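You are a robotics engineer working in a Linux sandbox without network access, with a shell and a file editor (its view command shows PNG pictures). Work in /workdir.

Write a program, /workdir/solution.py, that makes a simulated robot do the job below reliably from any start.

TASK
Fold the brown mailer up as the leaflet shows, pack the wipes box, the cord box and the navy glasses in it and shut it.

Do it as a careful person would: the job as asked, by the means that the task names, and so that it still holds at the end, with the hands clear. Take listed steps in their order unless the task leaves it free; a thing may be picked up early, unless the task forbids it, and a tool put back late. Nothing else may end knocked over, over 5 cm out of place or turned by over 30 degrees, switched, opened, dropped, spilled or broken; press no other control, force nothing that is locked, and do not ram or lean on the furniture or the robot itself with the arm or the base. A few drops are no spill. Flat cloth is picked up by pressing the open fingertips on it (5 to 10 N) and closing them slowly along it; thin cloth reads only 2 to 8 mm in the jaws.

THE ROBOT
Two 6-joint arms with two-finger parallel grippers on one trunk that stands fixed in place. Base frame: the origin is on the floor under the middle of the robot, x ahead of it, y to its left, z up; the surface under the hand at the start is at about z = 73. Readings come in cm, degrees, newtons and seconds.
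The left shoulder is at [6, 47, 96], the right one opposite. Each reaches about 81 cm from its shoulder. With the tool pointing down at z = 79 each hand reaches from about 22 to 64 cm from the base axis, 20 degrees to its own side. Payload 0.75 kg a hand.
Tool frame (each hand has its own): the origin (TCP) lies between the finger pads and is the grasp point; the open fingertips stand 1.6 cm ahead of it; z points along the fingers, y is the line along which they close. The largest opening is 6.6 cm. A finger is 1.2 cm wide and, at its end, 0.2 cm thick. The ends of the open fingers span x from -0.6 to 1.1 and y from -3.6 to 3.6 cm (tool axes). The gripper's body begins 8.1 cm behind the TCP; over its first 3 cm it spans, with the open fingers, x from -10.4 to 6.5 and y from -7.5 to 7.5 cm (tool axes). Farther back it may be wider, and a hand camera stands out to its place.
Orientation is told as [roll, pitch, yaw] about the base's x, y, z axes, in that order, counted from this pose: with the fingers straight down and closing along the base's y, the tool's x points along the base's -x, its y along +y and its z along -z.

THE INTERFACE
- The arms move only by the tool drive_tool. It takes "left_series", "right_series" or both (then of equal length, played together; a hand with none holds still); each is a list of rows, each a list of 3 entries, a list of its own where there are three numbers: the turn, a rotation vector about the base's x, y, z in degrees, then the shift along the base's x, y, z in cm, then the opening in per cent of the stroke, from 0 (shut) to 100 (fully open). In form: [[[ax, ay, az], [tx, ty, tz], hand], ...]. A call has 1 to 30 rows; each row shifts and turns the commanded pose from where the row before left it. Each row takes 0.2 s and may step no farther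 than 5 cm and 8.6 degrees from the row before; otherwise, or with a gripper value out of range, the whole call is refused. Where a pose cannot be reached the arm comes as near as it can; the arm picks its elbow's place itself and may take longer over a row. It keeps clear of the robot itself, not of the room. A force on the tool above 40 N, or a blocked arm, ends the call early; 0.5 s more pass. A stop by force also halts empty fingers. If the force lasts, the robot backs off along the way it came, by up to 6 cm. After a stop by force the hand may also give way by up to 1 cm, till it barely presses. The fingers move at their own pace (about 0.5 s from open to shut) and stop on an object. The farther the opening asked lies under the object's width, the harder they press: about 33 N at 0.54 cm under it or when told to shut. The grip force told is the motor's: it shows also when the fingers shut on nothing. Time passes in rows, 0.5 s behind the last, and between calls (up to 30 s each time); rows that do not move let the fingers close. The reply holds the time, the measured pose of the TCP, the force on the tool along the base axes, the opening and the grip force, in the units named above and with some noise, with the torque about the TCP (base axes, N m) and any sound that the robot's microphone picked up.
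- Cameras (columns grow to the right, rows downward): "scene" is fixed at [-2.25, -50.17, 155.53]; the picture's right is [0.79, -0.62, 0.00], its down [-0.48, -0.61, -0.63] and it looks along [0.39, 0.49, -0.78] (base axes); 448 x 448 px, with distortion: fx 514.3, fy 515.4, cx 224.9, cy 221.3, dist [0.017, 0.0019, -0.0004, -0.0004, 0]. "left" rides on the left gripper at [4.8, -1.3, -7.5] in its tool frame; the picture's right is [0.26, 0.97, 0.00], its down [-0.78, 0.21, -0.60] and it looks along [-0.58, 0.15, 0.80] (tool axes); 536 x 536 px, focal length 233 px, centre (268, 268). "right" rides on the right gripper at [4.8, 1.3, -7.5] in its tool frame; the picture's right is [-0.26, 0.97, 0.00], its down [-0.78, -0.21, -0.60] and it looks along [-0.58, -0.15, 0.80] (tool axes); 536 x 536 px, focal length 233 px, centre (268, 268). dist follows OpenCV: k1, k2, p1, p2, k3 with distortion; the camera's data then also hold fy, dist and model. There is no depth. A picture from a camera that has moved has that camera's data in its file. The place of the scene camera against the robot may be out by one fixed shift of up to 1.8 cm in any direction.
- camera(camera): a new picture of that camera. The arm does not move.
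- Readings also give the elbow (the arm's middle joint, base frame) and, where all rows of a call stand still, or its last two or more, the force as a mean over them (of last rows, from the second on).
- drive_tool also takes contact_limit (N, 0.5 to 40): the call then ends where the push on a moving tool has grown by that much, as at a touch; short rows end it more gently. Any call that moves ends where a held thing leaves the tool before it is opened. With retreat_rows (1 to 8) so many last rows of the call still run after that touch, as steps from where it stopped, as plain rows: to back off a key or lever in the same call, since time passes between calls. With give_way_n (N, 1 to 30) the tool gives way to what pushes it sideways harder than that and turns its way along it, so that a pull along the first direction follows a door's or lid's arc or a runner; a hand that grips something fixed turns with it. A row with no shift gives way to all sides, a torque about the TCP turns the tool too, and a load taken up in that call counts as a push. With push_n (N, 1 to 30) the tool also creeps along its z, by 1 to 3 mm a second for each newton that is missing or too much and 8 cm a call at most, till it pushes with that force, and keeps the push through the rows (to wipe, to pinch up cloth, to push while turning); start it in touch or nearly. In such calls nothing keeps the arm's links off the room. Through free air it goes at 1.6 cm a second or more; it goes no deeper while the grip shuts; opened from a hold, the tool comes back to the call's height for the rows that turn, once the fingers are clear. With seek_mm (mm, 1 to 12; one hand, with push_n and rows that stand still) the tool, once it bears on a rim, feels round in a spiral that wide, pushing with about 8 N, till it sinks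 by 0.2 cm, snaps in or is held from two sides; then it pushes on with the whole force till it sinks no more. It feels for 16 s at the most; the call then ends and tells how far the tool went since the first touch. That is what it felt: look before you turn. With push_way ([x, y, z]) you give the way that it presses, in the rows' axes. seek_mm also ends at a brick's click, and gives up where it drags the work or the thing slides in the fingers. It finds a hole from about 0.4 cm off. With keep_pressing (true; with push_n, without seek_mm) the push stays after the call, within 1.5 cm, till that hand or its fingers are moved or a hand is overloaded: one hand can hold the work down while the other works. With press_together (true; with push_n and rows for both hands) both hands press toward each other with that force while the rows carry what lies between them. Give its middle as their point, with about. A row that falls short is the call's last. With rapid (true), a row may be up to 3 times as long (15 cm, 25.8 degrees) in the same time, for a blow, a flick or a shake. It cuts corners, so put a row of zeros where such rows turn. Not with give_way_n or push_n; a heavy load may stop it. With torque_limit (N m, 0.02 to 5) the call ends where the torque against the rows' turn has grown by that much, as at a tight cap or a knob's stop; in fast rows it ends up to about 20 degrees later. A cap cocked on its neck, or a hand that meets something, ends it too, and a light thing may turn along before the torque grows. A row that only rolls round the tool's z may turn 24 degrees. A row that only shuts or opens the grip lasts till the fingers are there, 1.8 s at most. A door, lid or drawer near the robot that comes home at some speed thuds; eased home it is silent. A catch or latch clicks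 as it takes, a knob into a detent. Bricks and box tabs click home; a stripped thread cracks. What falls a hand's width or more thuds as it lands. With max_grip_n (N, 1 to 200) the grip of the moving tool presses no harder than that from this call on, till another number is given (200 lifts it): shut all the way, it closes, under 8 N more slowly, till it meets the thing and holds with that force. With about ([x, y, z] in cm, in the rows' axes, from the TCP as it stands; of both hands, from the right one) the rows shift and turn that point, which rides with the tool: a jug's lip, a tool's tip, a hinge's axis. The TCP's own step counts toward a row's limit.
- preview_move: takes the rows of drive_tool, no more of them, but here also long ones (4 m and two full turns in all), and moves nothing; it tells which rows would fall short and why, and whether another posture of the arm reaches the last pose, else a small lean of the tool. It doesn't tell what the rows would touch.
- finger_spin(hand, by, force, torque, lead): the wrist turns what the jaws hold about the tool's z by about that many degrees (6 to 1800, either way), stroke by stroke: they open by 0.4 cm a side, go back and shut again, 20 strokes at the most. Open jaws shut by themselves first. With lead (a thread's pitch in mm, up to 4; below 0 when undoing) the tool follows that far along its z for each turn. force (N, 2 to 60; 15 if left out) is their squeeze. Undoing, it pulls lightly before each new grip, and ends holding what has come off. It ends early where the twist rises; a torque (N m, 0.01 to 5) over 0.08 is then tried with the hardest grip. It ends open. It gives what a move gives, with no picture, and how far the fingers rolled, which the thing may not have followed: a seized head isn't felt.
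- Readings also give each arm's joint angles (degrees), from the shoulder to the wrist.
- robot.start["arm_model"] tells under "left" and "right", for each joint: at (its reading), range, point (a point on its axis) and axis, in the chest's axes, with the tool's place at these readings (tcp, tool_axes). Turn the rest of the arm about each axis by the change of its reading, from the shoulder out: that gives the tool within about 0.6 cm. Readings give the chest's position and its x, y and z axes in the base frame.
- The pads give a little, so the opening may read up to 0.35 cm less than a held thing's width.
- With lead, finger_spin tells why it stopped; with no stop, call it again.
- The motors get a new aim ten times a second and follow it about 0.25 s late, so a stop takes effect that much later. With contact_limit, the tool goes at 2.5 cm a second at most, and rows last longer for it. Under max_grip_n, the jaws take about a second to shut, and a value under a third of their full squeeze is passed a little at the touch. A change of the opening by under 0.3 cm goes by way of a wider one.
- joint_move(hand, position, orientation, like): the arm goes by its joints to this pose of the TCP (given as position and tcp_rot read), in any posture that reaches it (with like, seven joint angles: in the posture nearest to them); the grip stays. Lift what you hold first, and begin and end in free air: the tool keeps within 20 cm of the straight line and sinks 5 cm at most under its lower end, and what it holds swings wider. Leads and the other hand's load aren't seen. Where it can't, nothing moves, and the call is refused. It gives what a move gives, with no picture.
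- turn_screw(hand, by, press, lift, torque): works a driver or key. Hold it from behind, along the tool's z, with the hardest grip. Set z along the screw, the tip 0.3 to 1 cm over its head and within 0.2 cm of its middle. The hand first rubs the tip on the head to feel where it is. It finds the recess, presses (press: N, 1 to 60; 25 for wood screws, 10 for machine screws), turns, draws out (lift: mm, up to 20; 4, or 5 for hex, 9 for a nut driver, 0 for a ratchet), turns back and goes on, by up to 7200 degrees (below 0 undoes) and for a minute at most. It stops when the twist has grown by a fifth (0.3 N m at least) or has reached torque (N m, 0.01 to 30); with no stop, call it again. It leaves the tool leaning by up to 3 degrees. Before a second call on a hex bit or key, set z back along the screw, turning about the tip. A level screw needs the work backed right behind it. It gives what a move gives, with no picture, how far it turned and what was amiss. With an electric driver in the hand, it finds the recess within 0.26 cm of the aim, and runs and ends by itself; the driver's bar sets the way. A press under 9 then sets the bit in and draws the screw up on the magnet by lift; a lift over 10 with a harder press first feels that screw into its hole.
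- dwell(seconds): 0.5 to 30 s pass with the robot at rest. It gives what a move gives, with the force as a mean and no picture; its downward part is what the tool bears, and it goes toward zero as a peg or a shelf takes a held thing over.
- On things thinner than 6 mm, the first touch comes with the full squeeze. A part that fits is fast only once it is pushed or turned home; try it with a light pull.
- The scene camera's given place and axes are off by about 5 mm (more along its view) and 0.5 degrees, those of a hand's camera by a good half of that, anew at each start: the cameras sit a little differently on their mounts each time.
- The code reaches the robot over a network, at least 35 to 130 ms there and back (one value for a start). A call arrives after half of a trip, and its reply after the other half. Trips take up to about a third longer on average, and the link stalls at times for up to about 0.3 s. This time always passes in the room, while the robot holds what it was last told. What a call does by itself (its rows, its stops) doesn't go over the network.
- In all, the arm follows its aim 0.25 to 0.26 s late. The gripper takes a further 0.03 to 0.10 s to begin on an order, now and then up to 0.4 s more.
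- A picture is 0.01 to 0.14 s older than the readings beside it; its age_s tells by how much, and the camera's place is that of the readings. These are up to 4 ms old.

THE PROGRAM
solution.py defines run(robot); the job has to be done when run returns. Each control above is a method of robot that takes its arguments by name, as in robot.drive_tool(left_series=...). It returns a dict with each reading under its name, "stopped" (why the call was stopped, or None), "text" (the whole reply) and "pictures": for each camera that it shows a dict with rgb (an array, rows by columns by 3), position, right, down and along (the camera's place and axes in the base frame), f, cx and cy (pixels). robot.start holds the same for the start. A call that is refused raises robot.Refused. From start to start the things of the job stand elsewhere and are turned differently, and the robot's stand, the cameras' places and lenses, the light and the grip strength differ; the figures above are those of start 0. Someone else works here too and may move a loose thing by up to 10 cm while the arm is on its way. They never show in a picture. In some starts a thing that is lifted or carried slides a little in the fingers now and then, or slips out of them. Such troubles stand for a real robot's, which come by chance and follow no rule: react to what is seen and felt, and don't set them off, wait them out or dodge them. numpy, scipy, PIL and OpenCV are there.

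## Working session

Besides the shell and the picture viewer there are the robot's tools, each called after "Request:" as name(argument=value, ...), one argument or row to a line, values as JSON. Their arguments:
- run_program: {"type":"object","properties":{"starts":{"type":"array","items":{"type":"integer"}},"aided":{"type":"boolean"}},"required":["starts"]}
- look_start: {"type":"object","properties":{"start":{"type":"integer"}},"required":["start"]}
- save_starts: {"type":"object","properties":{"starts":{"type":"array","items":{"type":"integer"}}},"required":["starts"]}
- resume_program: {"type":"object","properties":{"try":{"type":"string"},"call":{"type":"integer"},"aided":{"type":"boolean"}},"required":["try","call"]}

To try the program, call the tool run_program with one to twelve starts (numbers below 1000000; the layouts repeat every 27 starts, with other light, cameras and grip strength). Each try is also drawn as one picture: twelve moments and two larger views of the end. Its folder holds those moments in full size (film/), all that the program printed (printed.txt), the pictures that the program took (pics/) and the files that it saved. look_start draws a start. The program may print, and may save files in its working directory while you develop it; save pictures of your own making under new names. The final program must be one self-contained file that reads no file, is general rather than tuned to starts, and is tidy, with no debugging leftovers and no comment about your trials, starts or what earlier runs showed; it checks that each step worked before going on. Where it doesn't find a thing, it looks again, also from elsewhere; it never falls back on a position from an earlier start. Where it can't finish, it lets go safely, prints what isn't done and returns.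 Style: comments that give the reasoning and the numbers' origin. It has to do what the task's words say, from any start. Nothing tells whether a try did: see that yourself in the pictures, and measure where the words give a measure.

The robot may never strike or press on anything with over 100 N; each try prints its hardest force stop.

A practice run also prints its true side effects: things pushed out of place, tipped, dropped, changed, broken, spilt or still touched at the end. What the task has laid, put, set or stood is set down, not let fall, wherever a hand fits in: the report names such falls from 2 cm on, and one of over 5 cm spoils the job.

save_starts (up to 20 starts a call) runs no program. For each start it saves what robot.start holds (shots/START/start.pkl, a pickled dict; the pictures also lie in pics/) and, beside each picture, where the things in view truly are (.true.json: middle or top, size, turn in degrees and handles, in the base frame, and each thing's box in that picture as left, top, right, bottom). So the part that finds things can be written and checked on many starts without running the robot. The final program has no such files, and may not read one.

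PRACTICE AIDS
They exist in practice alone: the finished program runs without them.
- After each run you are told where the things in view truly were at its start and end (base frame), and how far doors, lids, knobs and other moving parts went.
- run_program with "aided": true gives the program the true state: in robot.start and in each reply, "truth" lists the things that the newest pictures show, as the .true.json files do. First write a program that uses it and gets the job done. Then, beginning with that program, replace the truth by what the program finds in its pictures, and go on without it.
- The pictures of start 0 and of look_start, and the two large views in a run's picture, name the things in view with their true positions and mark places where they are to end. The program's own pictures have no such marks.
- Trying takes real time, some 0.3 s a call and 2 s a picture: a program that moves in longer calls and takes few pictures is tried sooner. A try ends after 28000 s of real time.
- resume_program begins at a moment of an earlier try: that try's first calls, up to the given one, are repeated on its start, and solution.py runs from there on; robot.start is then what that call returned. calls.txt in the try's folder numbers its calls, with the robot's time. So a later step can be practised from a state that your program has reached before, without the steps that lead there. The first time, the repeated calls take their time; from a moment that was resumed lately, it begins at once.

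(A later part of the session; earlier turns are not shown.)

```bash
cd /workdir && cat src/d_2fold.py; cat dev/wrap.py dev/tr.py dev/e52.py dev/ed.py; cat mk r
```

```text
# ---------------------------------------------------------------- folding the tray
# A crease keeps 0.55 of what it was bent beyond 9 degrees, so a panel that is to stand by itself
# has to be folded nearly flat. One hand holds the blank down while the other works.

# The lid's end is within a low hand's reach with the base at NEAR; from FAR on the hands get
# between the front wall and the robot's deck.
NEAR, FAR = 31.3, 38.5
# A side wall rolls over only if front and back wall stand at 85 to 91 degrees: if they lean out, their
# ears are too high; if they lean in, there is no room between them.
UPRIGHT = 88.5
YIELD = 8       # rows of 0.2 s for which a crease is kept bent


def below(angle, stages):
    """The stages of a fold that lie beyond the angle which the panel already has."""
    return [stage for stage in stages if stage[0] > angle]


class Folder(Hands):
    def prise(self, side, crease, edge, inward, axes, angle, force):
        """Lift an edge that lies flat on the table, by the friction of a fingertip pushed against it.

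        The hand turns half as far as the panel, or the edge would roll off the fingertip.
        """
        def at(point, push=(0, 0, 0), lift=0.0):
            fold, half = (Mailer(0, 0, 0, {crease: lift * share}) for share in (1, 0.5))
            return self.mailer.pose(side, fold.point(crease, *point), half.frames[crease][0] @ axes, STROKE,
                                    fold.frames[crease][0] @ push, (CORNER, STROKE / 2, 0))

        start = vec(*edge, 0) - inward * 0.5
        self.travel({side: at(start + Z)}, 4, 0.12)
        self.go({side: [at(start), at(start, -3 * Z)]}, pace=0.4)
        rep('touch', side)
        edge = vec(*edge, (self.arms[side].pose().tip - at(start).tip)[2])
        # The fingertip sticks on the table at first. Eased slowly, it slides to the edge before it rises.
        easing = [at(edge, force * inward + up * Z) for up in np.linspace(-8, 2.5, 12)]
        rising = [at(edge, force * inward + 2.5 * Z, lift) for lift in (*np.arange(0.5, 4, 0.5), *np.linspace(5, angle, 6))]
        self.work({side: easing + rising}, pace=0.4)
        rep('up', side)
        self.go({side: [at(edge, lift=angle), at(edge - 2 * inward, lift=angle)]}, pace=1.0, free=True)

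    def lift_lid(self, side, attempt):
        """Crease the lid a little by its wing's far edge, so that the tuck flap stays off the table."""
        self.hold_down(-side, (10, -1))
        self.prise(side, "lid", (20.4, 9.9), rot_z(22) @ -X, rot_z(22) @ rot_y(5) @ aim(-90, 68), 44, 11 + attempt)
        self.look({"lid": 12})

    def peg(self, side, back, depth=2.0):
        """The shut fingers behind the side edge of the tuck flap, with the back wall at an angle."""
        bent = self.mailer.folded({"back": back})
        axes = aim(np.interp(back, (25, 60), (-72, -85)), np.interp(back, (0, 15, 100, 130), (42, 27, 27, 35)))
        pose = bent.pose(side, bent.point("lid", 23.2, 8.1, -1.2), axes, spot=(0, 0, -2.0))
        return shifted(pose, Z * max(0.0, TABLE + 1.05 - pose.tip[2]) + unit(pose.axes[:, 2] * (1, 1, 0)) * (depth - 2.0))

    def raise_back(self, side, attempt):
        """Lift the lid from beneath, till the back wall keeps a slant."""
        self.hold_down(-side, (-1.5, 3))
        angle = self.mailer.angles["back"]
        self.travel({side: self.peg(side, angle - 2, depth=-0.5)}, 3, 0.12)
        self.go({side: [self.peg(side, angle + more, depth=2.4) for more in (-2, 6, 15)]}, pace=0.7)
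        rep('peg15', side)
        self.go({side: [self.peg(side, a, depth=2.4) for a in (30, 45, 60, 72, 84 + 6 * attempt)]}, pace=1.5)
        rep('peg', side)
        self.go({side: [*(self.peg(side, a) for a in (72, 60, 45, 27)), self.peg(side, 27, depth=-2)]}, pace=2.0, free=True)
        self.look({"back": 26, "lid": 18})

    def tip_blank(self, side, attempt):
        """Crease the front wall by holding it down and pulling all the rest up by the tuck flap.

        The wall is too short and stiff to be prised up by friction.
        """
        def round_tuck(back, lid, gap=5.5, front=0.0):
            heading, roll = (np.interp(back + lid, (40, 90), row) for row in ((-70, -90), (-35, 0)))
            point = self.mailer.folded({"back": back, "lid": lid}).point("lid", 23.5, 5.7, -gap / 7)
            return self.mailer.pose(side, point + 2 * HALF_DEPTH * (rot_y(-front) @ X - X), aim(heading, 24, roll), gap)

        self.hold_down(-side, (-7.0, 0.5))
        back, lid = self.mailer.angles["back"], self.mailer.angles["lid"]
        self.travel({side: round_tuck(back, lid)}, 6, 0.3)
        # Only with the lid upright can the arm lay its pads flat on the flap.
        self.go({side: [round_tuck(45, 20), round_tuck(66, 24)]}, pace=1.5)
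        self.go({side: round_tuck(66, 24, 0.0)}, rest=3, max_grip_n=200)
        rep('pinched', side)
        self.work({side: [round_tuck(66, 24, 0.0, front) for front in (15, 30, 46 + 4 * attempt)]}, pace=1.0)
        rep('tipped', *SIDES)
        self.go({side: round_tuck(66, 24, 0.0, 15)}, pace=1.5)
        last = round_tuck(back + 15, lid, front=14)
        self.go({side: [round_tuck(66, 24, front=15)] * 3 + [last, backed(last, 6)]}, pace=1.5, free=True)
        rep('off')
        # The blank stays tipped while the wall is held, so it is let down slowly.
        self.go({-side: shifted(self.arms[-side].goal, 1.5 * Z)}, pace=0.15)
        self.mailer = self.mailer.folded({"front": 14})
        self.travel({side: self.lookout(side)})
        self.hold_down(-side, (2.8, 1.5))
        self.look({"front": 14, "back": back})

    def flatten(self, side, press, angle):
        """Press a wall nearly flat, and give the crease time to yield.

        At 148 degrees the ears' roots bear on the base, and it takes some 30 N at the wall's top to bend the ears
        back. The push is raised by what the reading leaves below the 40 N that stop the robot.
        """
        arm, force = self.arms[side], 10.0
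        self.work({side: [press(141, force), press(angle, force)]}, pace=0.4, rest=2)
        for _ in range(5):
            rep(f'flat {force:.0f}', side)
            if self.halted or (arm.pose().tip - press(angle).tip)[2] < 0.25:
                break
            force = min(force + 0.6 * (36 - np.linalg.norm(arm.force)), 30)
            self.work({side: press(angle, force)}, rest=2)
        self.work({side: press(angle, force)}, rest=YIELD)
        rep('flat', side)

    def raise_front(self, side, attempt):
        """Hook a fingertip behind the front wall's edge and fold it over."""
        def hook(angle, force=0.0, clear=0.0):
            radius, depth = (WALL, np.interp(angle, (25, 90), (room, 1.2))) if angle < 105 else (5.8 - 0.2 * attempt, 0)
            edge = self.mailer.folded({"front": angle}).point("front", -HALF_DEPTH - radius, 5.5, 0)
            push = unit((1, 0, np.interp(angle, (20, 90, 135, 160), (0.4, 0, -1.5, -2.5))))
            return self.mailer.pose(side, edge - clear * X, rot_y(-4 - 0.15 * min(angle, 135)) @ aim(-90, 75, 180),
                                    STROKE, force * push, (-CORNER, STROKE / 2 + 0.1, -depth))

        self.hold_down(-side, (2.8, 1.5))
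        start = self.mailer.angles["front"]
        room = min(1.2, WALL * sin(start) - 0.3)
        self.travel({side: hook(start, clear=0.8)}, 4, 0.12)
        self.work({side: [hook(*stage) for stage in ((start, 5 + attempt), *below(start, ((35, 7), (50, 6))))]}, pace=0.5)
        self.work({side: [hook(*stage) for stage in below(start, ((65, 5), (80, 4), (95, 4), (115, 4), (135, 5)))]}, pace=0.8)
        rep('135', side)
        self.flatten(side, hook, 163)
        last = hook(70, clear=0.8)
        self.go({side: [hook(135), hook(110), hook(85), last, backed(last, 3)]}, pace=1.0, free=True)
        self.look({"front": 92, ("front ear", LEFT): -42, ("front ear", RIGHT): -42})

    def hold_strip(self, side):
        self.hold_down(side, (0, 17.5), aim(-90, 45), STROKE)

    def crease_back(self, side, attempt):
        """Swing the lid forward as far as the back wall follows it."""
        self.hold_strip(-side)
        angle = self.mailer.angles["back"] - 5
        self.travel({side: self.peg(side, angle, depth=-2)}, 3, 0.2)
        self.work({side: [self.peg(side, a) for a in np.linspace(angle, 140 + 2 * attempt, 9)]}, pace=1.5)
        rep('140', *SIDES)
        self.go({side: [*(self.peg(side, a) for a in (130, 115, 100, 85, 70)), self.peg(side, 68, depth=-4)]},
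                pace=2.5, free=True)
        self.look({"back": 65, "lid": 10})

    def press_back(self, side, attempt):
        """Press the back wall down, and bend the lid back, out of the way of the front wall and of the side walls."""
        def press(angle, force=0.0, clear=0.0):
            v, heading, dip, roll = (np.interp(angle, (75, 100, 120, 141, 155), row) for row in (
                (7.6, 6.8, 5.5, 5.5, 5.5), (-110, -114, -122, -135, -135), (32, 38, 48, 58, 75), (0, 0, -6, -12, -12)))
            point = self.mailer.folded({"back": angle}).point("back", 11.2, v, -0.25) + clear * X
            return self.mailer.pose(side, point, aim(heading, dip, roll),
                                    push=force * unit((-1, 0, np.interp(angle, (90, 135), (0, -2.5)))))

        def behind_lid(lid, depth=2.0, clear=0.0):
            point = self.mailer.folded({"lid": lid}).point("lid", 23.4, 8.1, 1.5 + clear)
            return self.mailer.pose(-side, point, aim(-94, 27), spot=(0, 0, -depth))

        self.hold_strip(-side)
        start, lid = self.mailer.angles["back"], min(self.mailer.angles["lid"], 13)
        self.travel({side: press(min(start, 75), clear=1.8)}, 7, 0.3)
        self.work({side: [press(75, 1, 0.8), press(100, 2), press(120, 3), press(135, 5), press(141, 10)]}, pace=0.8)
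        rep('141', side)
        if lid > -6:
            self.mailer = self.mailer.folded({"back": 141, "lid": lid})
            self.travel({-side: behind_lid(lid, -1, 0.8)}, 5, 0.5)
            self.work({-side: [behind_lid(lid, 2, 0.8), *(behind_lid(angle) for angle in (-15, -35, -52 - 3 * attempt))],
                       side: [press(141, force) for force in (10, 14, 16, 18)]}, pace=1.2)
            rep('-52', *SIDES)
            self.go({-side: [behind_lid(-35), behind_lid(-12, 2, 0.8), behind_lid(-12, -3, 0.8)], side: press(143, 13)}, pace=1.5)
            self.mailer = self.mailer.folded({"back": 146, "lid": -19, ("back ear", LEFT): -20, ("back ear", RIGHT): -20})
            self.hold_strip(-side)
        self.flatten(side, press, 162)
        self.go({side: [press(135, 3), press(120, 1), press(100), press(78, clear=1.2)]}, pace=1.0, free=True)
        self.look({"back": 91, "lid": -19, ("back ear", LEFT): -40, ("back ear", RIGHT): -40})

    def hold_base(self, side):
        """Hold the base with the hand leaning out over the side wall, clear of the lid."""
        self.hold_down(side, (-0.3, 3.2), rot_x(-22) @ aim(0, 78, 180))

    def fold_ear(self, side, wall, attempt):
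        """Sweep an ear round with the shut fingertips, flat against its wall. Low down, the push leaves the wall standing."""
        def sweep(angle, radius, force=0.0):
            heading, dip, roll, height = (np.interp(angle, (-45, -10, 25, 90, 140), row) for row in rows)
            behind, ahead = (self.mailer.folded({(ear, LEFT): angle}).point(
                (ear, LEFT), end * (HALF_DEPTH + height), EAR_CREASE + radius, z) for z in (-0.4, 0.6))
            return self.mailer.pose(side, behind, aim(heading, dip, roll), push=force * (ahead - behind))

        if wall == "back":      # the hand has to pass under the lid's wing
            rows = (-108, -106, -90, -75, -64), (45, 46, 47, 43, 39), (5, -20, -35, -85, -90), (3, 2.6, 1.7, 1.6, 1.6)
        else:
            rows = (-92, -92, -92, -92, -106), [48] * 5, [-128] * 5, [1.6] * 5
        ear, end = wall + " ear", PANELS[wall].out[0]
        self.hold_base(-side)
        start = self.mailer.angles[ear, side]
        self.travel({side: shifted(sweep(min(start, 30) - 5, 3.8), 2.1 * end * self.mailer.axes[:, 0])}, 6, 0.3)
        self.work({side: [*(sweep(angle, 3.7, 3.5) for angle in np.linspace(min(start, 30) + 15, 90, 6)),
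                          sweep(115, 3.4, 3), sweep(140, 3.2, 3), sweep(164, 3.2, 2.5 + attempt)]}, pace=0.6, rest=YIELD)
        rep('160', side)
        self.go({side: [sweep(130, 3.2), sweep(95, 3.2), sweep(60, 3.2)]}, pace=1.0, free=True)
        self.look({(ear, side): 90, wall: self.mailer.angles[wall] - 6})

    def right_wall(self, side, wall, attempt):
        """Take a wall by its ear and set it upright; the friction in its crease keeps it there."""
        def on_ear(angle, gap):
            lean = rot_y(end * (90 - angle))
            return self.mailer.pose(side, end * HALF_DEPTH * X + lean @ vec(-2.9 * end, EAR_CREASE - 0.1, 3.2),
                                    lean @ aim(0, 81 - 7 * end, 180), gap)

        end, arm = PANELS[wall].out[0], self.arms[side]
        self.hold_base(-side)
        start = self.mailer.angles[wall]
        self.travel({side: on_ear(start, 3.0)}, 6, 0.2)
        self.go({side: arm.pose()._replace(gap=0.0)}, rest=2, max_grip_n=200)
        rep('gripped', side)
        # The turn is counted from where the fingers have closed.
        off = arm.pose().tip - on_ear(start, 0.0).tip
        goal = shifted(on_ear(UPRIGHT, 0.0), off)
        self.place({side: goal}, within=0.08, pace=0.2, turn_pace=2)
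        rep('pushed', side)
        self.go({side: arm.goal._replace(gap=2.5)}, rest=2)
        self.go({side: backed(arm.goal, 5)}, free=True)
        self.look({wall: UPRIGHT})

    def lift_side(self, side, attempt):
        """Crease a side's inner wall a little, so that a finger fits under it."""
        self.hold_base(-side)
        self.prise(side, ("inner", LEFT), (-2.3, SIDE_END), -Y, rot_x(-10) @ aim(0, 84), 52, 8 + attempt)
        self.look({("inner", side): 14})

    def raise_side(self, side, attempt):
        """Scoop a side's strip up with one finger, and crease its outer wall and its top."""
        def under(angles, push=(0, 0), radius=0.6, clear=0.0, lean=42):
            bent = self.mailer.folded(dict(zip(strip(LEFT), angles)))
            return self.mailer.pose(side, bent.point(("inner", LEFT), -0.5, 16.82 + radius, -clear),
                                    rot_x(-lean) @ aim(0, 90), STROKE, (0, *push), (0, STROKE / 2, 0))

        self.hold_base(-side)
        outward = side * self.mailer.axes[:, 1]
        lifted = np.clip(sum(self.mailer.angles[name] for name in strip(side)) - 3, 8, 11.5)
        first, last = under((0, 0, lifted), radius=5.6, clear=0.6, lean=30), under((40, 38, 14), clear=0.6)
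        self.travel({side: shifted(first, 1.5 * outward + Z)}, 4, 0.3)
        self.place({side: shifted(first, 1.5 * outward)}, within=0.2)
        self.go({side: [first, under((8, 0, 14), (0, 1), 4.2, 1.1, 38), under((20, 0, 20), (-0.5, 2), 2.8, 1.1),
                        under((42, 3, 20), (-1, 1), 2.8), under((64, 5, 24), (-1, 0), 2.8)]}, pace=1.0)
< truncated lines 251-252 >
...would buckle the strip if the fingertip slid along it. So the finger lets go, and takes it anew.
        self.go({side: [under((42, 3, 18), radius=2.8), under((22, 0, 14), radius=2.5, lean=52), under((20, 0, 14), lean=54),
                        *(under((angle, 4, 14), (-1, 0), lean=50) for angle in (40, 64, 88))]}, pace=1.0)
        rep('88', side)
        # The finger's back irons the narrow top down; its tip would only bend the softer inner crease.
        self.work({side: [under((93, 35, 22), (-4, -4), lean=54), under((92, 65, 26), (-3, -9), lean=48),
                          under((92, 95, 28), (0, -12 - attempt), lean=30)]}, pace=0.3, turn_pace=4, rest=YIELD)
        rep('65', side)
        self.go({side: [under((85, 55, 16), lean=34), under((62, 42, 14)), last, shifted(last, 6 * outward + Z)]},
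                pace=2.0, free=True)
        self.look(dict(zip(strip(side), (40, 40, 15))))

    def astride(self, side, inside, outside, height, force=0.0, lean=0.0, dip=72.0):
        """One fingertip on either side of a side wall, each given by its v."""
        gap = (outside - inside) / cos(lean)
        return self.mailer.pose(side, (0.4 - 0.25 * height, inside, height), rot_x(-lean) @ aim(0, dip, 180),
                                gap, -force * Z, (0, gap / 2, 0))

    def roll_side(self, side, attempt):
        """Roll the inner wall down over the ears with one finger, while the other backs the outer wall.

        The fingers then pinch the wall low down and slide downward, which draws the tab into its slot.
        """
        def behind(angles, clear=0.0):
            _, v, z = self.mailer.folded(dict(zip(strip(LEFT), angles))).point(("inner", LEFT), 0, 18.5, -clear)
            return self.astride(side, v, v + 3.8, z, lean=14, dip=82)

        def backing(angle, height):
            v = HALF_WIDTH + WALL * cos(angle) + CARD
            return self.astride(side, v - 5.3, v, height, 0, 17, 82)

        def pinching(height, force=0.0, gap=0.7):
            return self.astride(side, EAR_CREASE - gap / 2, EAR_CREASE + gap / 2, height, force)

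        self.hold_base(-side)
        foot, top, inner = (self.mailer.angles[name] for name in strip(side))
        if top + inner < 85:
            self.travel({side: behind((foot, top, inner), 3.5)}, 0, 0.15)
            self.go({side: [behind((max(foot, 55), top, inner), 0.6), behind((max(foot, 65), top + 5, inner)),
                            behind((86, top + 15, inner + 5))]}, pace=0.7)
            rep('86', side)
            self.work({side: self.astride(side, 7.3, 11.1, 6.8, 4, 8)}, pace=0.4)
        else:
            # A strip that has sprung back is stood up by its outer wall first, or it would come down on the ears.
            self.travel({side: backing(foot - 8, 9.5)}, 3, 0.15)
            self.go({side: [backing(foot - 8, 6.8), backing(68, 7.0), backing(90, 7.0)]}, pace=0.6)
            rep('86', side)
            self.work({side: self.astride(side, 6.9, 10.4, 5.7, 3, 12)}, pace=0.4)
            rep('over', side)
        self.work({side: self.astride(side, 7.2, 10.9, 5.3, 4, 4)}, pace=0.4)
        rep('5.5', side)
        self.work({side: [self.astride(side, 7.1, 10.8, 4.3, 2), self.astride(side, 7.1, 10.7, 1.3, 1)]}, pace=0.6)
        rep('1.3', side)
        clicks = self.rig.clicks
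        for _ in range(3):
            self.work({side: pinching(2.0)._replace(push=self.mailer.axes @ vec(0, 6 * side, 2))}, pace=0.15, rest=3)
            rep('pinched', side)
            self.work({side: [pinching(2.0, 12), pinching(0.6, 12)]}, pace=0.3, rest=1)
            rep('slid', side)
            self.work({side: [pinching(0.7, 5), pinching(0.7, 2, 2.2)]}, rest=2)
            rep('eased', side)
            if self.rig.clicks > clicks:
                break
            self.work({side: pinching(2.0, 0, 2.2)}, pace=0.5)
        self.work({side: pinching(0.9, 0, 3.4)}, rest=2)
        self.go({side: pinching(8, 0, 3.4)}, free=True)
        self.look({**dict(zip(strip(side), (90, 82, 98))), ("front ear", side): 89, ("back ear", side): 89})

    def seat_side(self, side, attempt):
        """Press on the top of a rolled side wall, so that its tab goes right home."""
        self.hold_base(-side)
        v = 9.3 - 0.1 * attempt
        self.travel({side: self.astride(side, v, v, 8)}, 2, 0.1)
        self.work({side: [self.astride(side, v, v, 6.8, force) for force in (0, 14 + 3 * attempt)]}, pace=0.4, rest=2)
        rep('top', side)
        self.go({side: [self.astride(side, v, v, z) for z in (6.8, 8.5)]}, free=True)
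        # The tab clicks as it goes home, at times already while the wall is rolled.
        if self.rig.clicks > len(self.seated) or attempt >= 2:
            self.seated.add(side)
        self.look(dict.fromkeys((*strip(side), ("front ear", side), ("back ear", side)), 90))

    def make_side(self, side):
        outer, top, inner = strip(side)

        def rolled(_=None):
            angles = self.mailer.angles
            return angles[outer] > 84 and angles[top] + angles[inner] > 160

        for wall in ("front", "back"):
            self.until(lambda _: self.seated or abs(self.mailer.angles[wall] - UPRIGHT) < 2.6, self.right_wall, side, wall)
        self.until(lambda angles: 2 * angles[outer] + angles[top] + angles[inner] > 5, self.lift_side, side)
        self.until(lambda angles: angles[outer] > 25, self.raise_side, side)
        for _ in range(2):
            self.until(rolled, self.roll_side, side)
            self.until(lambda _: side in self.seated or not rolled(), self.seat_side, side)
            if rolled():
                return
            self.seated.discard(side)
        raise Trouble(f"the {NAME[side]} side wall does not stay rolled")

    def fold_tray(self, y, hand):
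        """Steps 2 to 5 of the leaflet: front and back wall up, ears in, side walls up and rolled."""
        self.seated = set()
        if self.mailer.angles["back"] < 14:
            self.spot = NEAR, y
            self.until(lambda angles: angles["lid"] + 1.5 * angles["back"] > 7, self.lift_lid, hand)
            self.until(lambda angles: angles["back"] > 14, self.raise_back, hand)
        self.spot = FAR, y
        hand = LEFT if y >= 0 else RIGHT
        self.until(lambda angles: angles["front"] > 6.5, self.tip_blank, hand)
        self.until(lambda angles: angles["front"] > 74 and angles["front ear", hand] < -15, self.raise_front, hand)
        self.until(lambda angles: angles["back"] > 52, self.crease_back, hand)
        self.until(lambda angles: angles["back"] > 78 and angles["lid"] < -6, self.press_back, hand)
        for side, wall in itertools.product((-hand, hand), ("back", "front")):
            self.until(lambda angles: angles[wall + " ear", side] > 62, self.fold_ear, side, wall)
        for side in (hand, -hand):
            self.make_side(side)

# ================= dev only =================
import pickle, base64, zlib, traceback, time
np.set_printoptions(precision=2,suppress=True,linewidth=200)
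class Spy:
    def __init__(s,robot,n0=0):
        s.r=robot; s.start=robot.start; s.Refused=robot.Refused; s.n=n0; s.log=[]; s.seen={}; s.true=None; s.shown=None; s.note(robot.start,'start'); s.job=None; s.states={}
        s.lines=[]; s.looks=[]; s.frame=None; s.t=0; s.steps=[]
    def note(s,r,kind):
        s.cur={q['name']:q for q in r.get('truth') or []}; s.seen.update(s.cur)
        if 'brown mailer' in s.cur or s.true: s.true=true_mailer(s.cur,s.true)
        d=dict(r,kind=kind,n=s.n); d['pictures']={k:{**p,'rgb':None} for k,p in (r.get('pictures') or {}).items()}; s.log.append(d); return d
    def __getattr__(s,name):
        f=getattr(s.r,name)
        def g(**kw):
            r=f(**kw); s.n+=1; d=s.note(r,name); s.t=r.get('time_s',s.t)
            if s.job: d['goal']={k:tuple(a.goal) for k,a in s.job.arms.items()}
            if name!='camera':
                ex=[l[:170] for l in r['text'].split('\n') if not l.startswith(('left_','right_','chest','time_s')) and 'joints allow' not in l and 'stops so far' not in l]
                if ex: s.lines.append(f'  # {s.n} {ex}')
            return r
        return g
    def mine(s,c,yaw):
        t,m=s.frame; return rot_z(m[2]-t[2])@(vec(*c[:2],73)-vec(*t[:2],73))+vec(*m[:2],73),yaw+m[2]-t[2]
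    def truth(s):
        if not s.true or not s.frame: return None
        c,y=s.mine(s.true.centre,s.true.yaw); return Mailer(*c[:2],y,s.true.angles)
    def save(s):
        pickle.dump(s.log,open('log.pkl','wb')); pickle.dump(s.states,open('states.pkl','wb')); pickle.dump((s.frame,s.looks),open('looks.pkl','wb')); open('rep.txt','w').write('\n'.join(s.lines)+'\n')
SPY=None
def flat(m): return m and (*m.centre[:2],m.yaw,dict(m.angles))
def snap():
    j=SPY.job
    SPY.states[SPY.n]=zlib.compress(pickle.dumps(({k:{**a.__dict__,'goal':tuple(a.goal)} for k,a in j.arms.items()},flat(j.mailer),flat(SPY.true),SPY.frame,j.ground and j.ground.__dict__,
        {t.name:tuple(p) for t,p in j.places.items()},{k:v for k,v in j.__dict__.items() if k not in('rig','arms','mailer','ground','places','seen','source')})))
def restore(j):
    if 'STATE' not in globals(): return False
    A,M,T,SPY.frame,G,P,O=pickle.loads(zlib.decompress(base64.b64decode(STATE)))
    for k in A: j.arms[k].__dict__.update(A[k]); j.arms[k].goal=Pose(*j.arms[k].goal)
    j.mailer=j.seen=Mailer(*M); j.__dict__.update(O); j.places={t:Place(*P[t.name]) for t in THINGS if t.name in P}
    if T: SPY.true=true_mailer(SPY.cur,Mailer(*T))
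    if G: j.ground=Ground.__new__(Ground); j.ground.__dict__.update(G)
    return True
def rep(tag,*sides):
    tag=re.sub(r"Thing\(name=|, size.*?berth.*?\)\)|, array\(\[\[(.|\n)*\]\].*\)(?=\))|np.float64|array|, <<run.*?0x\w+>",'',tag)
    m=SPY.job.mailer or Mailer(0,0,0); c,M=m.centre,m.axes; o=f'{SPY.n} {tag}:'
    if tag[:2] in('==','!!'): o=f'{SPY.n} {tag} t{SPY.t:.0f}'; SPY.steps.append(tag)
    snap()
    for k in sides:
        a=SPY.job.arms[k]; p=a.pose()
        o+=f" {a.name[0]} p{((p.tip-c)@M).round(1)} e{((p.tip-a.goal.tip)@M).round(1)} F{(a.force@M).round().astype(int)} g{a.opening}"
    t=SPY.truth()
    if t:
        tilt=SPY.seen['brown mailer']['tilt']; s=SPY.shown; x=show(t,s)
        if s and np.linalg.norm(s.centre-t.centre)<.15 and abs(s.yaw-t.yaw)<.8: x=x[x.index(')')+1:]; t=Mailer(*s.centre[:2],s.yaw,t.angles)
        o+=' | '+x+(f' tilt{tilt}' if tilt else '')
        SPY.shown=t.folded({n:a for n,a in s.angles.items() if abs(a-t.angles[n])<=1.5}) if s else t
    SPY.lines.append(' '.join(o.split()).replace('[ ','['))
def DEV(l): SPY.lines.append(f"cal {len(l['traces'])} {len(l['agreeing'])}")
def DEV_FRAME(job):
    if SPY.true: SPY.frame=flat(SPY.true)[:3],flat(job.mailer)[:3]
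    rep('calibrated')
def DEV_ROUTE(l):
    if l['least']>5: SPY.lines.append(f"  route risk {l['least']:.0f} {NAME[l['side']]}")
def DEV_THING(thing,place):
    o=f'{thing.name} at {place.foot[:2]} {place.yaw:.0f}'
    if thing.name in SPY.seen and SPY.frame:
        q=SPY.seen[thing.name]; c,y=SPY.mine(q['centre'],q['yaw']); o+=f' err {(place.foot-c)[:2]} {wrap(place.yaw-y,180):.0f}'
    SPY.lines.append(f'  {SPY.n} {o}')
_view=Hands.view
def view(self,side):
    v=_view(self,side); v.n=SPY.n; return v
Hands.view=view
_track=globals().get('track'); CHEAT=False
def track(views,expected,before,*a,**k):
    t=SPY.truth(); t0=time.time(); m=t if CHEAT else _track(views,expected,before,*a,**k)
    SPY.looks.append(dict(n=SPY.n,views=[v.n for v in views],expected=flat(expected),before=flat(before),true=flat(t),found=flat(m),step=SPY.steps[-1:],a=a,k=k,tilt=SPY.seen.get('brown mailer',{}).get('tilt')))
    if CHEAT or not m: rep('look')
    elif t: rep(f'look fit{FIT[0]:.2f} err({(m.centre-t.centre)[0]:.1f},{(m.centre-t.centre)[1]:.1f},{m.yaw-t.yaw:.0f}) '+' '.join(f'{SHORT[n]}{m.angles[n]-t.angles[n]:+.0f}' for n in CREASES if abs(m.angles[n]-t.angles[n])>4))
    else: rep(f'look fit{FIT[0]:.2f} '+show(m,before))
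    return m
def run(robot):
    global SPY
    SPY=Spy(robot,globals().get('N0',0)); job=SPY.job=Job(SPY); t0=time.time(); end='END'
    try: main(job,restore(job))
    except Trouble as e: end='ABORT '+str(e)
    except Exception: end='CRASH '+traceback.format_exc()[-300:]
    rep(end); SPY.save()
    print(end,f'{SPY.t:.0f}s real {time.time()-t0:.0f}s;',' '.join(x[3:] for x in SPY.steps if not x.endswith(' 0')).replace('an arm was stopped','!')[:300])
FIT=[0]
def DEV_TRACK(l): FIT[0]=l['fit']
CREASES=list(PANELS)[1:]
TN={'front':'front wall','back':'back wall','lid':'lid','tuck':'tuck flap'}
for s_ in SIDES: TN.update({(k,s_):NAME[s_]+' '+v for k,v in{'back ear':'back ear','front ear':'front ear','outer':'outer wall','top':'wall top','inner':'inner wall','wing':'lid wing'}.items()})
def true_mailer(T,old=None):
    ang=dict(old.angles) if old else {}
    ang.update({k:T['brown mailer '+v]['now'] for k,v in TN.items() if 'brown mailer '+v in T})
    if 'brown mailer' not in T: return old.folded(ang)
    q=T['brown mailer']; yaw=wrap(q['yaw']+90); c=vec(*q['centre'][:2]); ys=[yaw]; cs=[c]
    for k in('front','back',('outer',1),('outer',-1)):
        t=T.get('brown mailer '+TN[k])
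        if t:
            o=PANELS[k].out*PANELS[k].at; d=vec(*t['pivot'][:2])-c; cs.append(c+d-(rot_z(yaw)@o)[:2])
            if k[0]=='outer': ys.append(yaw+wrap(atan2(d[1],d[0])-atan2(o[1],o[0])-yaw))
    return Mailer(*np.mean(cs,0),np.mean(ys),ang)
SHORT={n:n[0] if isinstance(n,str) else ''.join(w[0] for w in n[0].split())+NAME[n[1]][0].upper() for n in CREASES}
def show(m,old=None): return f'M({m.centre[0]:.1f},{m.centre[1]:.1f},{m.yaw:.1f}) '+' '.join(f"{SHORT[n]}={a:.0f}" for n,a in m.angles.items() if abs(a-(old.angles[n] if old else 0))>1.5)
_survey=Job.survey
def survey(job):
    v=_survey(job); DEV_FRAME(job); return v
Job.survey=survey
def main(job,resumed):
    job.do()
def sub(p,*pairs):
    import glob
    p=glob.glob('/workdir/src/'+p+'*')[0] if '/' not in p else '/workdir/'+p; s=open(p).read()
    for a,b in zip(pairs[::2],pairs[1::2]):
        if isinstance(a,tuple):
            i=s.index(a[0]); j=s.index(a[1],i) if a[1] else len(s); s=s[:i]+b+s[j:]
        else:
            assert a in s,('missing',a[:70]); s=s.replace(a,b)
    open(p,'w').write(s)
#!/bin/bash
# mk eNN [RUN_START CALL]
cat src/[a-y]_*.py dev/tr.py dev/wrap.py dev/$1.py > solution.py
if [ -n "$2" ]; then python3 - "$2" "$3" >> solution.py <<'Q'
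import sys,pickle,glob,base64,zlib
r=(sys.argv[1]+'_*').split('_'); n=int(sys.argv[2])
S=pickle.load(open(glob.glob('runs/%03d_start%s/states.pkl'%(int(r[0]),r[1]))[0],'rb'))
print(f'N0={n}\nSTATE={base64.b64encode(S[n])!r}' if n in S else f'N0={n}')
if n not in S: print('NO STATE',sorted(S),file=sys.stderr)
Q
fi
python3 -c "compile(open('solution.py').read(),'s','exec')"
#!/bin/bash
# r RUN_START [from-regex] [lines]
f=$(ls runs/$(printf %03d ${1%_*})_start${1#*_}/rep.txt)
sed -n "/${2:-.}/,\$p" $f | grep -v 'look: |$' | head -${3:-30} | cut -c1-${4:-170}
```

```bash
cd /workdir && cat src/c_1view.py; cat dev/s33.py dev/jb.py
```

```text
# ---------------------------------------------------------------- pictures
# Only the hands' cameras are used: an arm often hides the table from the scene camera.

Edges = namedtuple("Edges", "points pixels normals")


def mount(side):
    """The given place and axes (right, down, along) of a hand's camera in its tool frame."""
    return vec(4.82, -1.28 * side, -7.46), rot_z(-90 - 14.83 * side) @ rot_x(36.64) @ rot_z(180)


def sample(image, pixels):
    """The image at fractional pixels; zero outside it."""
    flat = pixels.reshape(-1, pixels.shape[-2], 2).astype(np.float32)
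    return cv2.remap(image, flat, None, cv2.INTER_LINEAR).reshape(pixels.shape[:-1] + image.shape[2:])


def paint(image, pixels, value=1):
    """Fill the convex hull of the pixels."""
    corners = cv2.convexHull(np.round(np.clip(pixels, -4000, 4000) * 8).astype(np.int32))
    cv2.fillConvexPoly(image, corners, value, shift=3)


def disc(radius):
    return cv2.getStructuringElement(cv2.MORPH_ELLIPSE, (2 * radius + 1,) * 2)


def grown(mask, radius):
    return cv2.dilate(mask.astype(np.uint8), disc(radius)) > 0


def lattice(xs, ys, z):
    return np.stack([*np.meshgrid(xs, ys, indexing="ij"), np.full((len(xs), len(ys)), z)], -1)


class View:
    """A picture from a hand's camera, and where that camera truly stood."""

    def __init__(self, arm, picture, other):
        self.arm, self.focal, self.middle = arm, picture["f"], vec(picture["cx"], picture["cy"]) - 0.5
        place, axes = mount(arm.side)
        tool = np.column_stack([picture[name] for name in ("right", "down", "along")]) @ axes.T
        self.joints = solve_joints(arm.side, picture["position"] - tool @ place, tool, arm.joints)
        self.settle(arm.miscount, arm.askew)
        self.rgb = cv2.GaussianBlur(picture["rgb"].astype(np.float32), (0, 0), 0.7)
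        self.brown = self.rgb[..., 0] - self.rgb[..., 2]
        joints = chain(other.side, other.joints + other.miscount)[2]
        cube = np.array(list(itertools.product((-3.0, 3.0), repeat=3)))
        limbs = [np.vstack([a + cube, b + cube]) for a, b in (joints[1:3], joints[2:4])]
        hidden = np.zeros(self.brown.shape, np.uint8)
        for part in (*hand_parts(arm.side, arm.pose())[:2], *hand_parts(other.side, other.pose()), *limbs):
            self.paint(hidden, part)
        hidden[[0, -1]] = hidden[:, [0, -1]] = 1
        self.clear = (~grown(hidden, 6)).astype(np.float32)

    def settle(self, miscount, askew):
        tcp, tool = chain(self.arm.side, self.joints + miscount)[:2]
        place, axes = mount(self.arm.side)
        self.place, self.axes = tcp + tool @ (place + askew[3:]), tool @ turn(askew[:3]) @ axes

    def project(self, points):
        seen = (points - self.place) @ self.axes
        return self.middle + self.focal * seen[..., :2] / np.maximum(seen[..., 2:], 0.01)

    def paint(self, image, corners, value=1):
        """Draw a convex body, without the part that lies behind the lens."""
        depth = (corners - self.place) @ self.axes[:, 2] - 1.0
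        if depth.max() <= 0:
            return
        if depth.min() < 0:
            a, b = np.nonzero((depth[:, None] > 0) & (depth <= 0))
            cuts = corners[a] + (corners[b] - corners[a]) * (depth[a] / (depth[a] - depth[b]))[:, None]
            corners = np.vstack([corners[depth > 0], cuts])
        scale = len(image) / len(self.brown)
        paint(image, (self.project(corners) + 0.5) * scale - 0.5, value)

    def colours(self):
        """Logarithms of red, green and blue against those of the bare table."""
        return np.log((self.rgb + 4) / (self.arm.grey + 4)).astype(np.float32)

    def card(self):
        """From 1 where the picture shows card to -1 where it does not; 0 where an arm hides it."""
        red, _, blue = np.moveaxis(self.colours(), -1, 0)
        # Card is 0.45 to 0.7 redder than the table on this scale, in light and in shade.
        return np.clip(np.minimum(red - blue - 0.25, 1.1 - red + blue) / 0.1, -1, 1) * self.clear

    def likeness(self, thing):
        """From 0 to 1, how much each pixel has the thing's colour and not that of the tray, the tin or the card."""
        red, green, blue = np.moveaxis(self.colours(), -1, 0)
        tests = {WIPES: (green - red - 0.15, green - blue),
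                 CORD: (red - green - 0.33, 0.3 - abs(green - blue)),
                 GLASSES: (blue - green - 0.15, 0.35 - abs(green - red), -red - 0.2)}[thing]
        return np.clip(np.min(tests, 0) / 0.12, 0, 1) * self.clear

    def edges(self, points, along, outward, reach):
        """Near each point of an outline, the pixel where the brown ends, and how sharply it does."""
        pixels = self.project(points)
        tangents = self.project(points + 0.1 * along) - pixels
        tangents /= np.linalg.norm(tangents, axis=1)[:, None] + 1e-9
        normals = tangents[:, ::-1] * (-1, 1)
        normals *= np.sign(((self.project(points + 0.1 * outward) - pixels) * normals).sum(1))[:, None]
        steps = np.arange(-reach - 1, reach + 1.01, 0.25)
        lines = pixels[:, None] + normals[:, None] * steps[:, None]
        profile = np.mean([sample(self.brown, lines + k * tangents[:, None]) for k in (-1.5, 0, 1.5)], 0)
        fall = profile[:, :-8] - profile[:, 8:]
        found = pixels + normals * steps[4:-4][fall.argmax(1)][:, None]
        return found, normals, fall.max(1) * sample(self.clear, found) * sample(self.clear, pixels)


def rim(spacing=0.6):
    """Points along the panels' outlines: the panel's number, the point and its outward normal, whether it lies on
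    the crease that the panel hangs by, and whether the table lies beside it on the flat blank."""
    rows = []
    for number, panel in enumerate(PANELS.values()):
        for a, b in zip(panel.outline, np.roll(panel.outline, -1, 0)):
            count = int(np.linalg.norm(b - a) / spacing)
            rows += [(number, *(a + (b - a) * (k + 0.5) / count), 0, *unit(b - a)[::-1] * (1, -1), 0) for k in range(count)]
    rows = np.array(rows)
    panels, points, normals = rows[:, 0].astype(int), rows[:, 1:4], rows[:, 4:]
    bare = np.min([beyond(name, points + normals * out) for name in PANELS for out in (0.3, 0.8)], 0) > 0.2
    joined = np.array([beyond(name, points + normals * 0.05) < 0 for name in PANELS])
    keep = joined.argmax(0) <= panels
    return (column[keep] for column in (panels, points, normals, joined.any(0), bare))


RIM_PANEL, RIM_POINT, RIM_NORMAL, RIM_CREASE, RIM_BARE = rim()


def spot_blank(view):
    """Where the flat blank fits best on the table as one picture shows it, and how much of it is seen."""
    cell, half = 0.8, 38
    xs, ys = np.arange(-15, 85, cell), np.arange(-60, 60, cell)
    seen = sample(view.card(), view.project(lattice(xs, ys, TABLE + CARD)))
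    shape = np.zeros((2 * half + 1,) * 2, np.uint8)
    for panel in PANELS.values():
        paint(shape, panel.outline[:, ::-1] / cell + half)
    # Only a band on either side of the outline counts, for the floor is brown as well.
    stencil = (grown(shape == 0, 4) & (shape > 0)).astype(np.float32) - (grown(shape, 4) & (shape == 0))
    stencil += 0.3 * shape
    best = []
    for yaw in range(-90, 90, 3):
        turned = cv2.warpAffine(stencil, cv2.getRotationMatrix2D((half, half), yaw, 1), stencil.shape)
        _, score, _, (column, row) = cv2.minMaxLoc(cv2.matchTemplate(seen, turned, cv2.TM_CCORR))
        best.append((score / abs(stencil).sum(), xs[row + half], ys[column + half], yaw))
    score, *place = max(best)
    return Mailer(*place), score


def trace_blank(view):
    """Match the flat blank's outline in a picture whose own place is in doubt."""
    mailer, score = spot_blank(view)
    if score < 0.15:
        return None
    flat, outward = RIM_POINT[RIM_BARE] + CARD * Z, RIM_NORMAL[RIM_BARE]

    def placed(error):
        axes = turn(error[:3])
        return axes @ mailer.axes, view.place + axes @ (mailer.centre - view.place) + error[3:]

    def misses(error):
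        axes, origin = placed(error)
        return np.r_[((view.project(flat[good] @ axes.T + origin) - pixels[good]) * normals[good]).sum(1), 0.1 * error]

    error = np.zeros(6)
    for reach in (16, 12, 8, 5, 3, 3):
        axes, origin = placed(error)
        pixels, normals, fall = view.edges(flat @ axes.T + origin, np.cross(outward, Z) @ axes.T, outward @ axes.T, reach)
        good = fall > 6
        if good.sum() < 50:
            return None
        error = least_squares(misses, error, loss="cauchy", f_scale=reach / 5).x
    if np.median(abs(misses(error))) > 0.6:
        return None
    return mailer, Edges(flat[good], pixels[good], normals[good])


def table_grey(views):
    """The colour of the bare table to one camera: the commonest that is about neutral."""
    points = lattice(np.arange(28, 66), np.arange(-36, 30), TABLE)
    rgb = np.vstack([sample(view.rgb * view.clear[..., None], view.project(points)).reshape(-1, 3) for view in views])
    rgb = rgb[rgb.min(1) > 50]
    warmth = np.log(rgb[:, 0] / rgb[:, 2])
    return np.median(rgb[abs(warmth - np.percentile(warmth, 20)) < 0.12], 0)


def calibrate(views):
    """Find the arms' miscounts, the cameras' seats and the flat blank's place from pictures of it."""
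    def errors(unknown, arm):
        return np.split(unknown[3:].reshape(len(arms), -1)[arms.index(arm)], 2)

    def misses(unknown):
        mailer, found = Mailer(*unknown[:3]), []
        for view, (_, edges) in traces.items():
            view.settle(*errors(unknown, view.arm))
            found.append(((view.project(edges.points @ mailer.axes.T + mailer.centre) - edges.pixels) * edges.normals).sum(1))
        return found

    arms = list(dict.fromkeys(view.arm for view in views))
    for arm in arms:
        arm.grey = table_grey([view for view in views if view.arm is arm])
    # How far each is to be expected off: six joints, the camera's turn and place.
    doubt = np.tile(np.r_[1, 1, 1, 3, 2, 2.5, [0.25] * 3, [0.2] * 3], len(arms))
    traces = {}
    # With a large miscount, the slanting views only match once the others have roughly told it.
    for _ in range(2):
        traces.update({view: trace for view in views if (trace := trace_blank(view))})
        if not traces:
            return None
        unknown = np.r_[np.median([(*mailer.centre[:2], mailer.yaw) for mailer, _ in traces.values()], 0), 0 * doubt]
        for scale in (5.0, 0.6):
            unknown = least_squares(lambda x: np.concatenate([*misses(x), np.tile(x[3:] / doubt * 0.2, 25)]),
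                                    unknown, loss="cauchy", f_scale=scale).x
        for view in views:
            view.settle(*errors(unknown, view.arm))
    agreeing = [view.arm for view, miss in zip(traces, misses(unknown)) if np.median(abs(miss)) < 0.9]
    DEV(locals())
    if any(agreeing.count(arm) < 5 for arm in arms):
        return None
    for arm in arms:
        arm.miscount, arm.askew = errors(unknown, arm)
        arm.resume()
    return Mailer(*unknown[:3])
exec(open('/workdir/dev/v0.py').read())
ims=[]
for run in ['78_38','78_40','78_42','78_43','78_45','78_49','76_39','76_29']:
    R=Run(run); thing=None; o=run
    for l in open(R.d+'/rep.txt'):
        if '== pack' in l: thing=next(t for t in THINGS if t.name in l)
        if ' set:' in l and thing:
            n=next(c for c in R.cams if c>int(l.split()[0])); v=R.view(n); w,p=spot_thing(v,thing,thing.berth[2]); q=v.truth.get(thing.name)
            f0,f1=R.frame; c=rot_z(f1[2]-f0[2])@(vec(*q['centre'][:2],73)-vec(*f0[:2],73))+vec(*f1[:2],73)
            M=Mailer(*pickle.loads(zlib.decompress(R.S[int(l.split()[0])]))[1])
            o+=f" | {int(w)} {((p.foot-M.centre)@M.axes-thing.berth)[:2].round(1)} e{(p.foot-c)[:2].round(1)} {wrap(p.yaw-q['yaw']-f1[2]+f0[2],180):.0f}" if p else ' | none'
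            if run in('78_38','78_49'): ims.append(cv2.resize(v.raw,(360,360)))
    print(o)
save(grid(ims,3))
# offline job from a saved state
import sys
ARGV=sys.argv; sys.argv=['x','0']
exec(open('/workdir/dev/v0.py').read())
_s,_t=spot_thing,track
src=open('/workdir/dev/dry2.py').read(); exec(src[:src.index('job=Job(None)')])
sys.argv=ARGV
def job_at(R,n):
    global job
    A,M,T,F,G,P,O=pickle.loads(zlib.decompress(R.S[n])); j=job=Job(None)
    for k in A: j.arms[k].miscount=A[k]['miscount']; j.arms[k].goal=Pose(*A[k]['goal'])
    j.mailer=j.seen=Mailer(*M); j.__dict__.update(O); j.places={t:Place(*P[t.name]) for t in THINGS if t.name in P}
    if G: j.ground=Ground.__new__(Ground); j.ground.__dict__.update(G)
    return j
def map_of(j,extra=None):
    g=j.ground; im=np.zeros(g.table.shape+(3,)); im[g.table]=150
    if extra is not None: im[extra]+=(0,50,50)
    im[g.clutter]=(255,0,255); im[g.cover(j.mailer.corners())]=(160,110,60)
    for t,p in j.places.items(): im[g.cover([corners_of(t,p)])]={WIPES:(0,200,0),CORD:(220,0,0),GLASSES:(0,0,220)}[t]
    return cv2.resize(im[::-1,::-1],None,fx=2,fy=2,interpolation=0)
```

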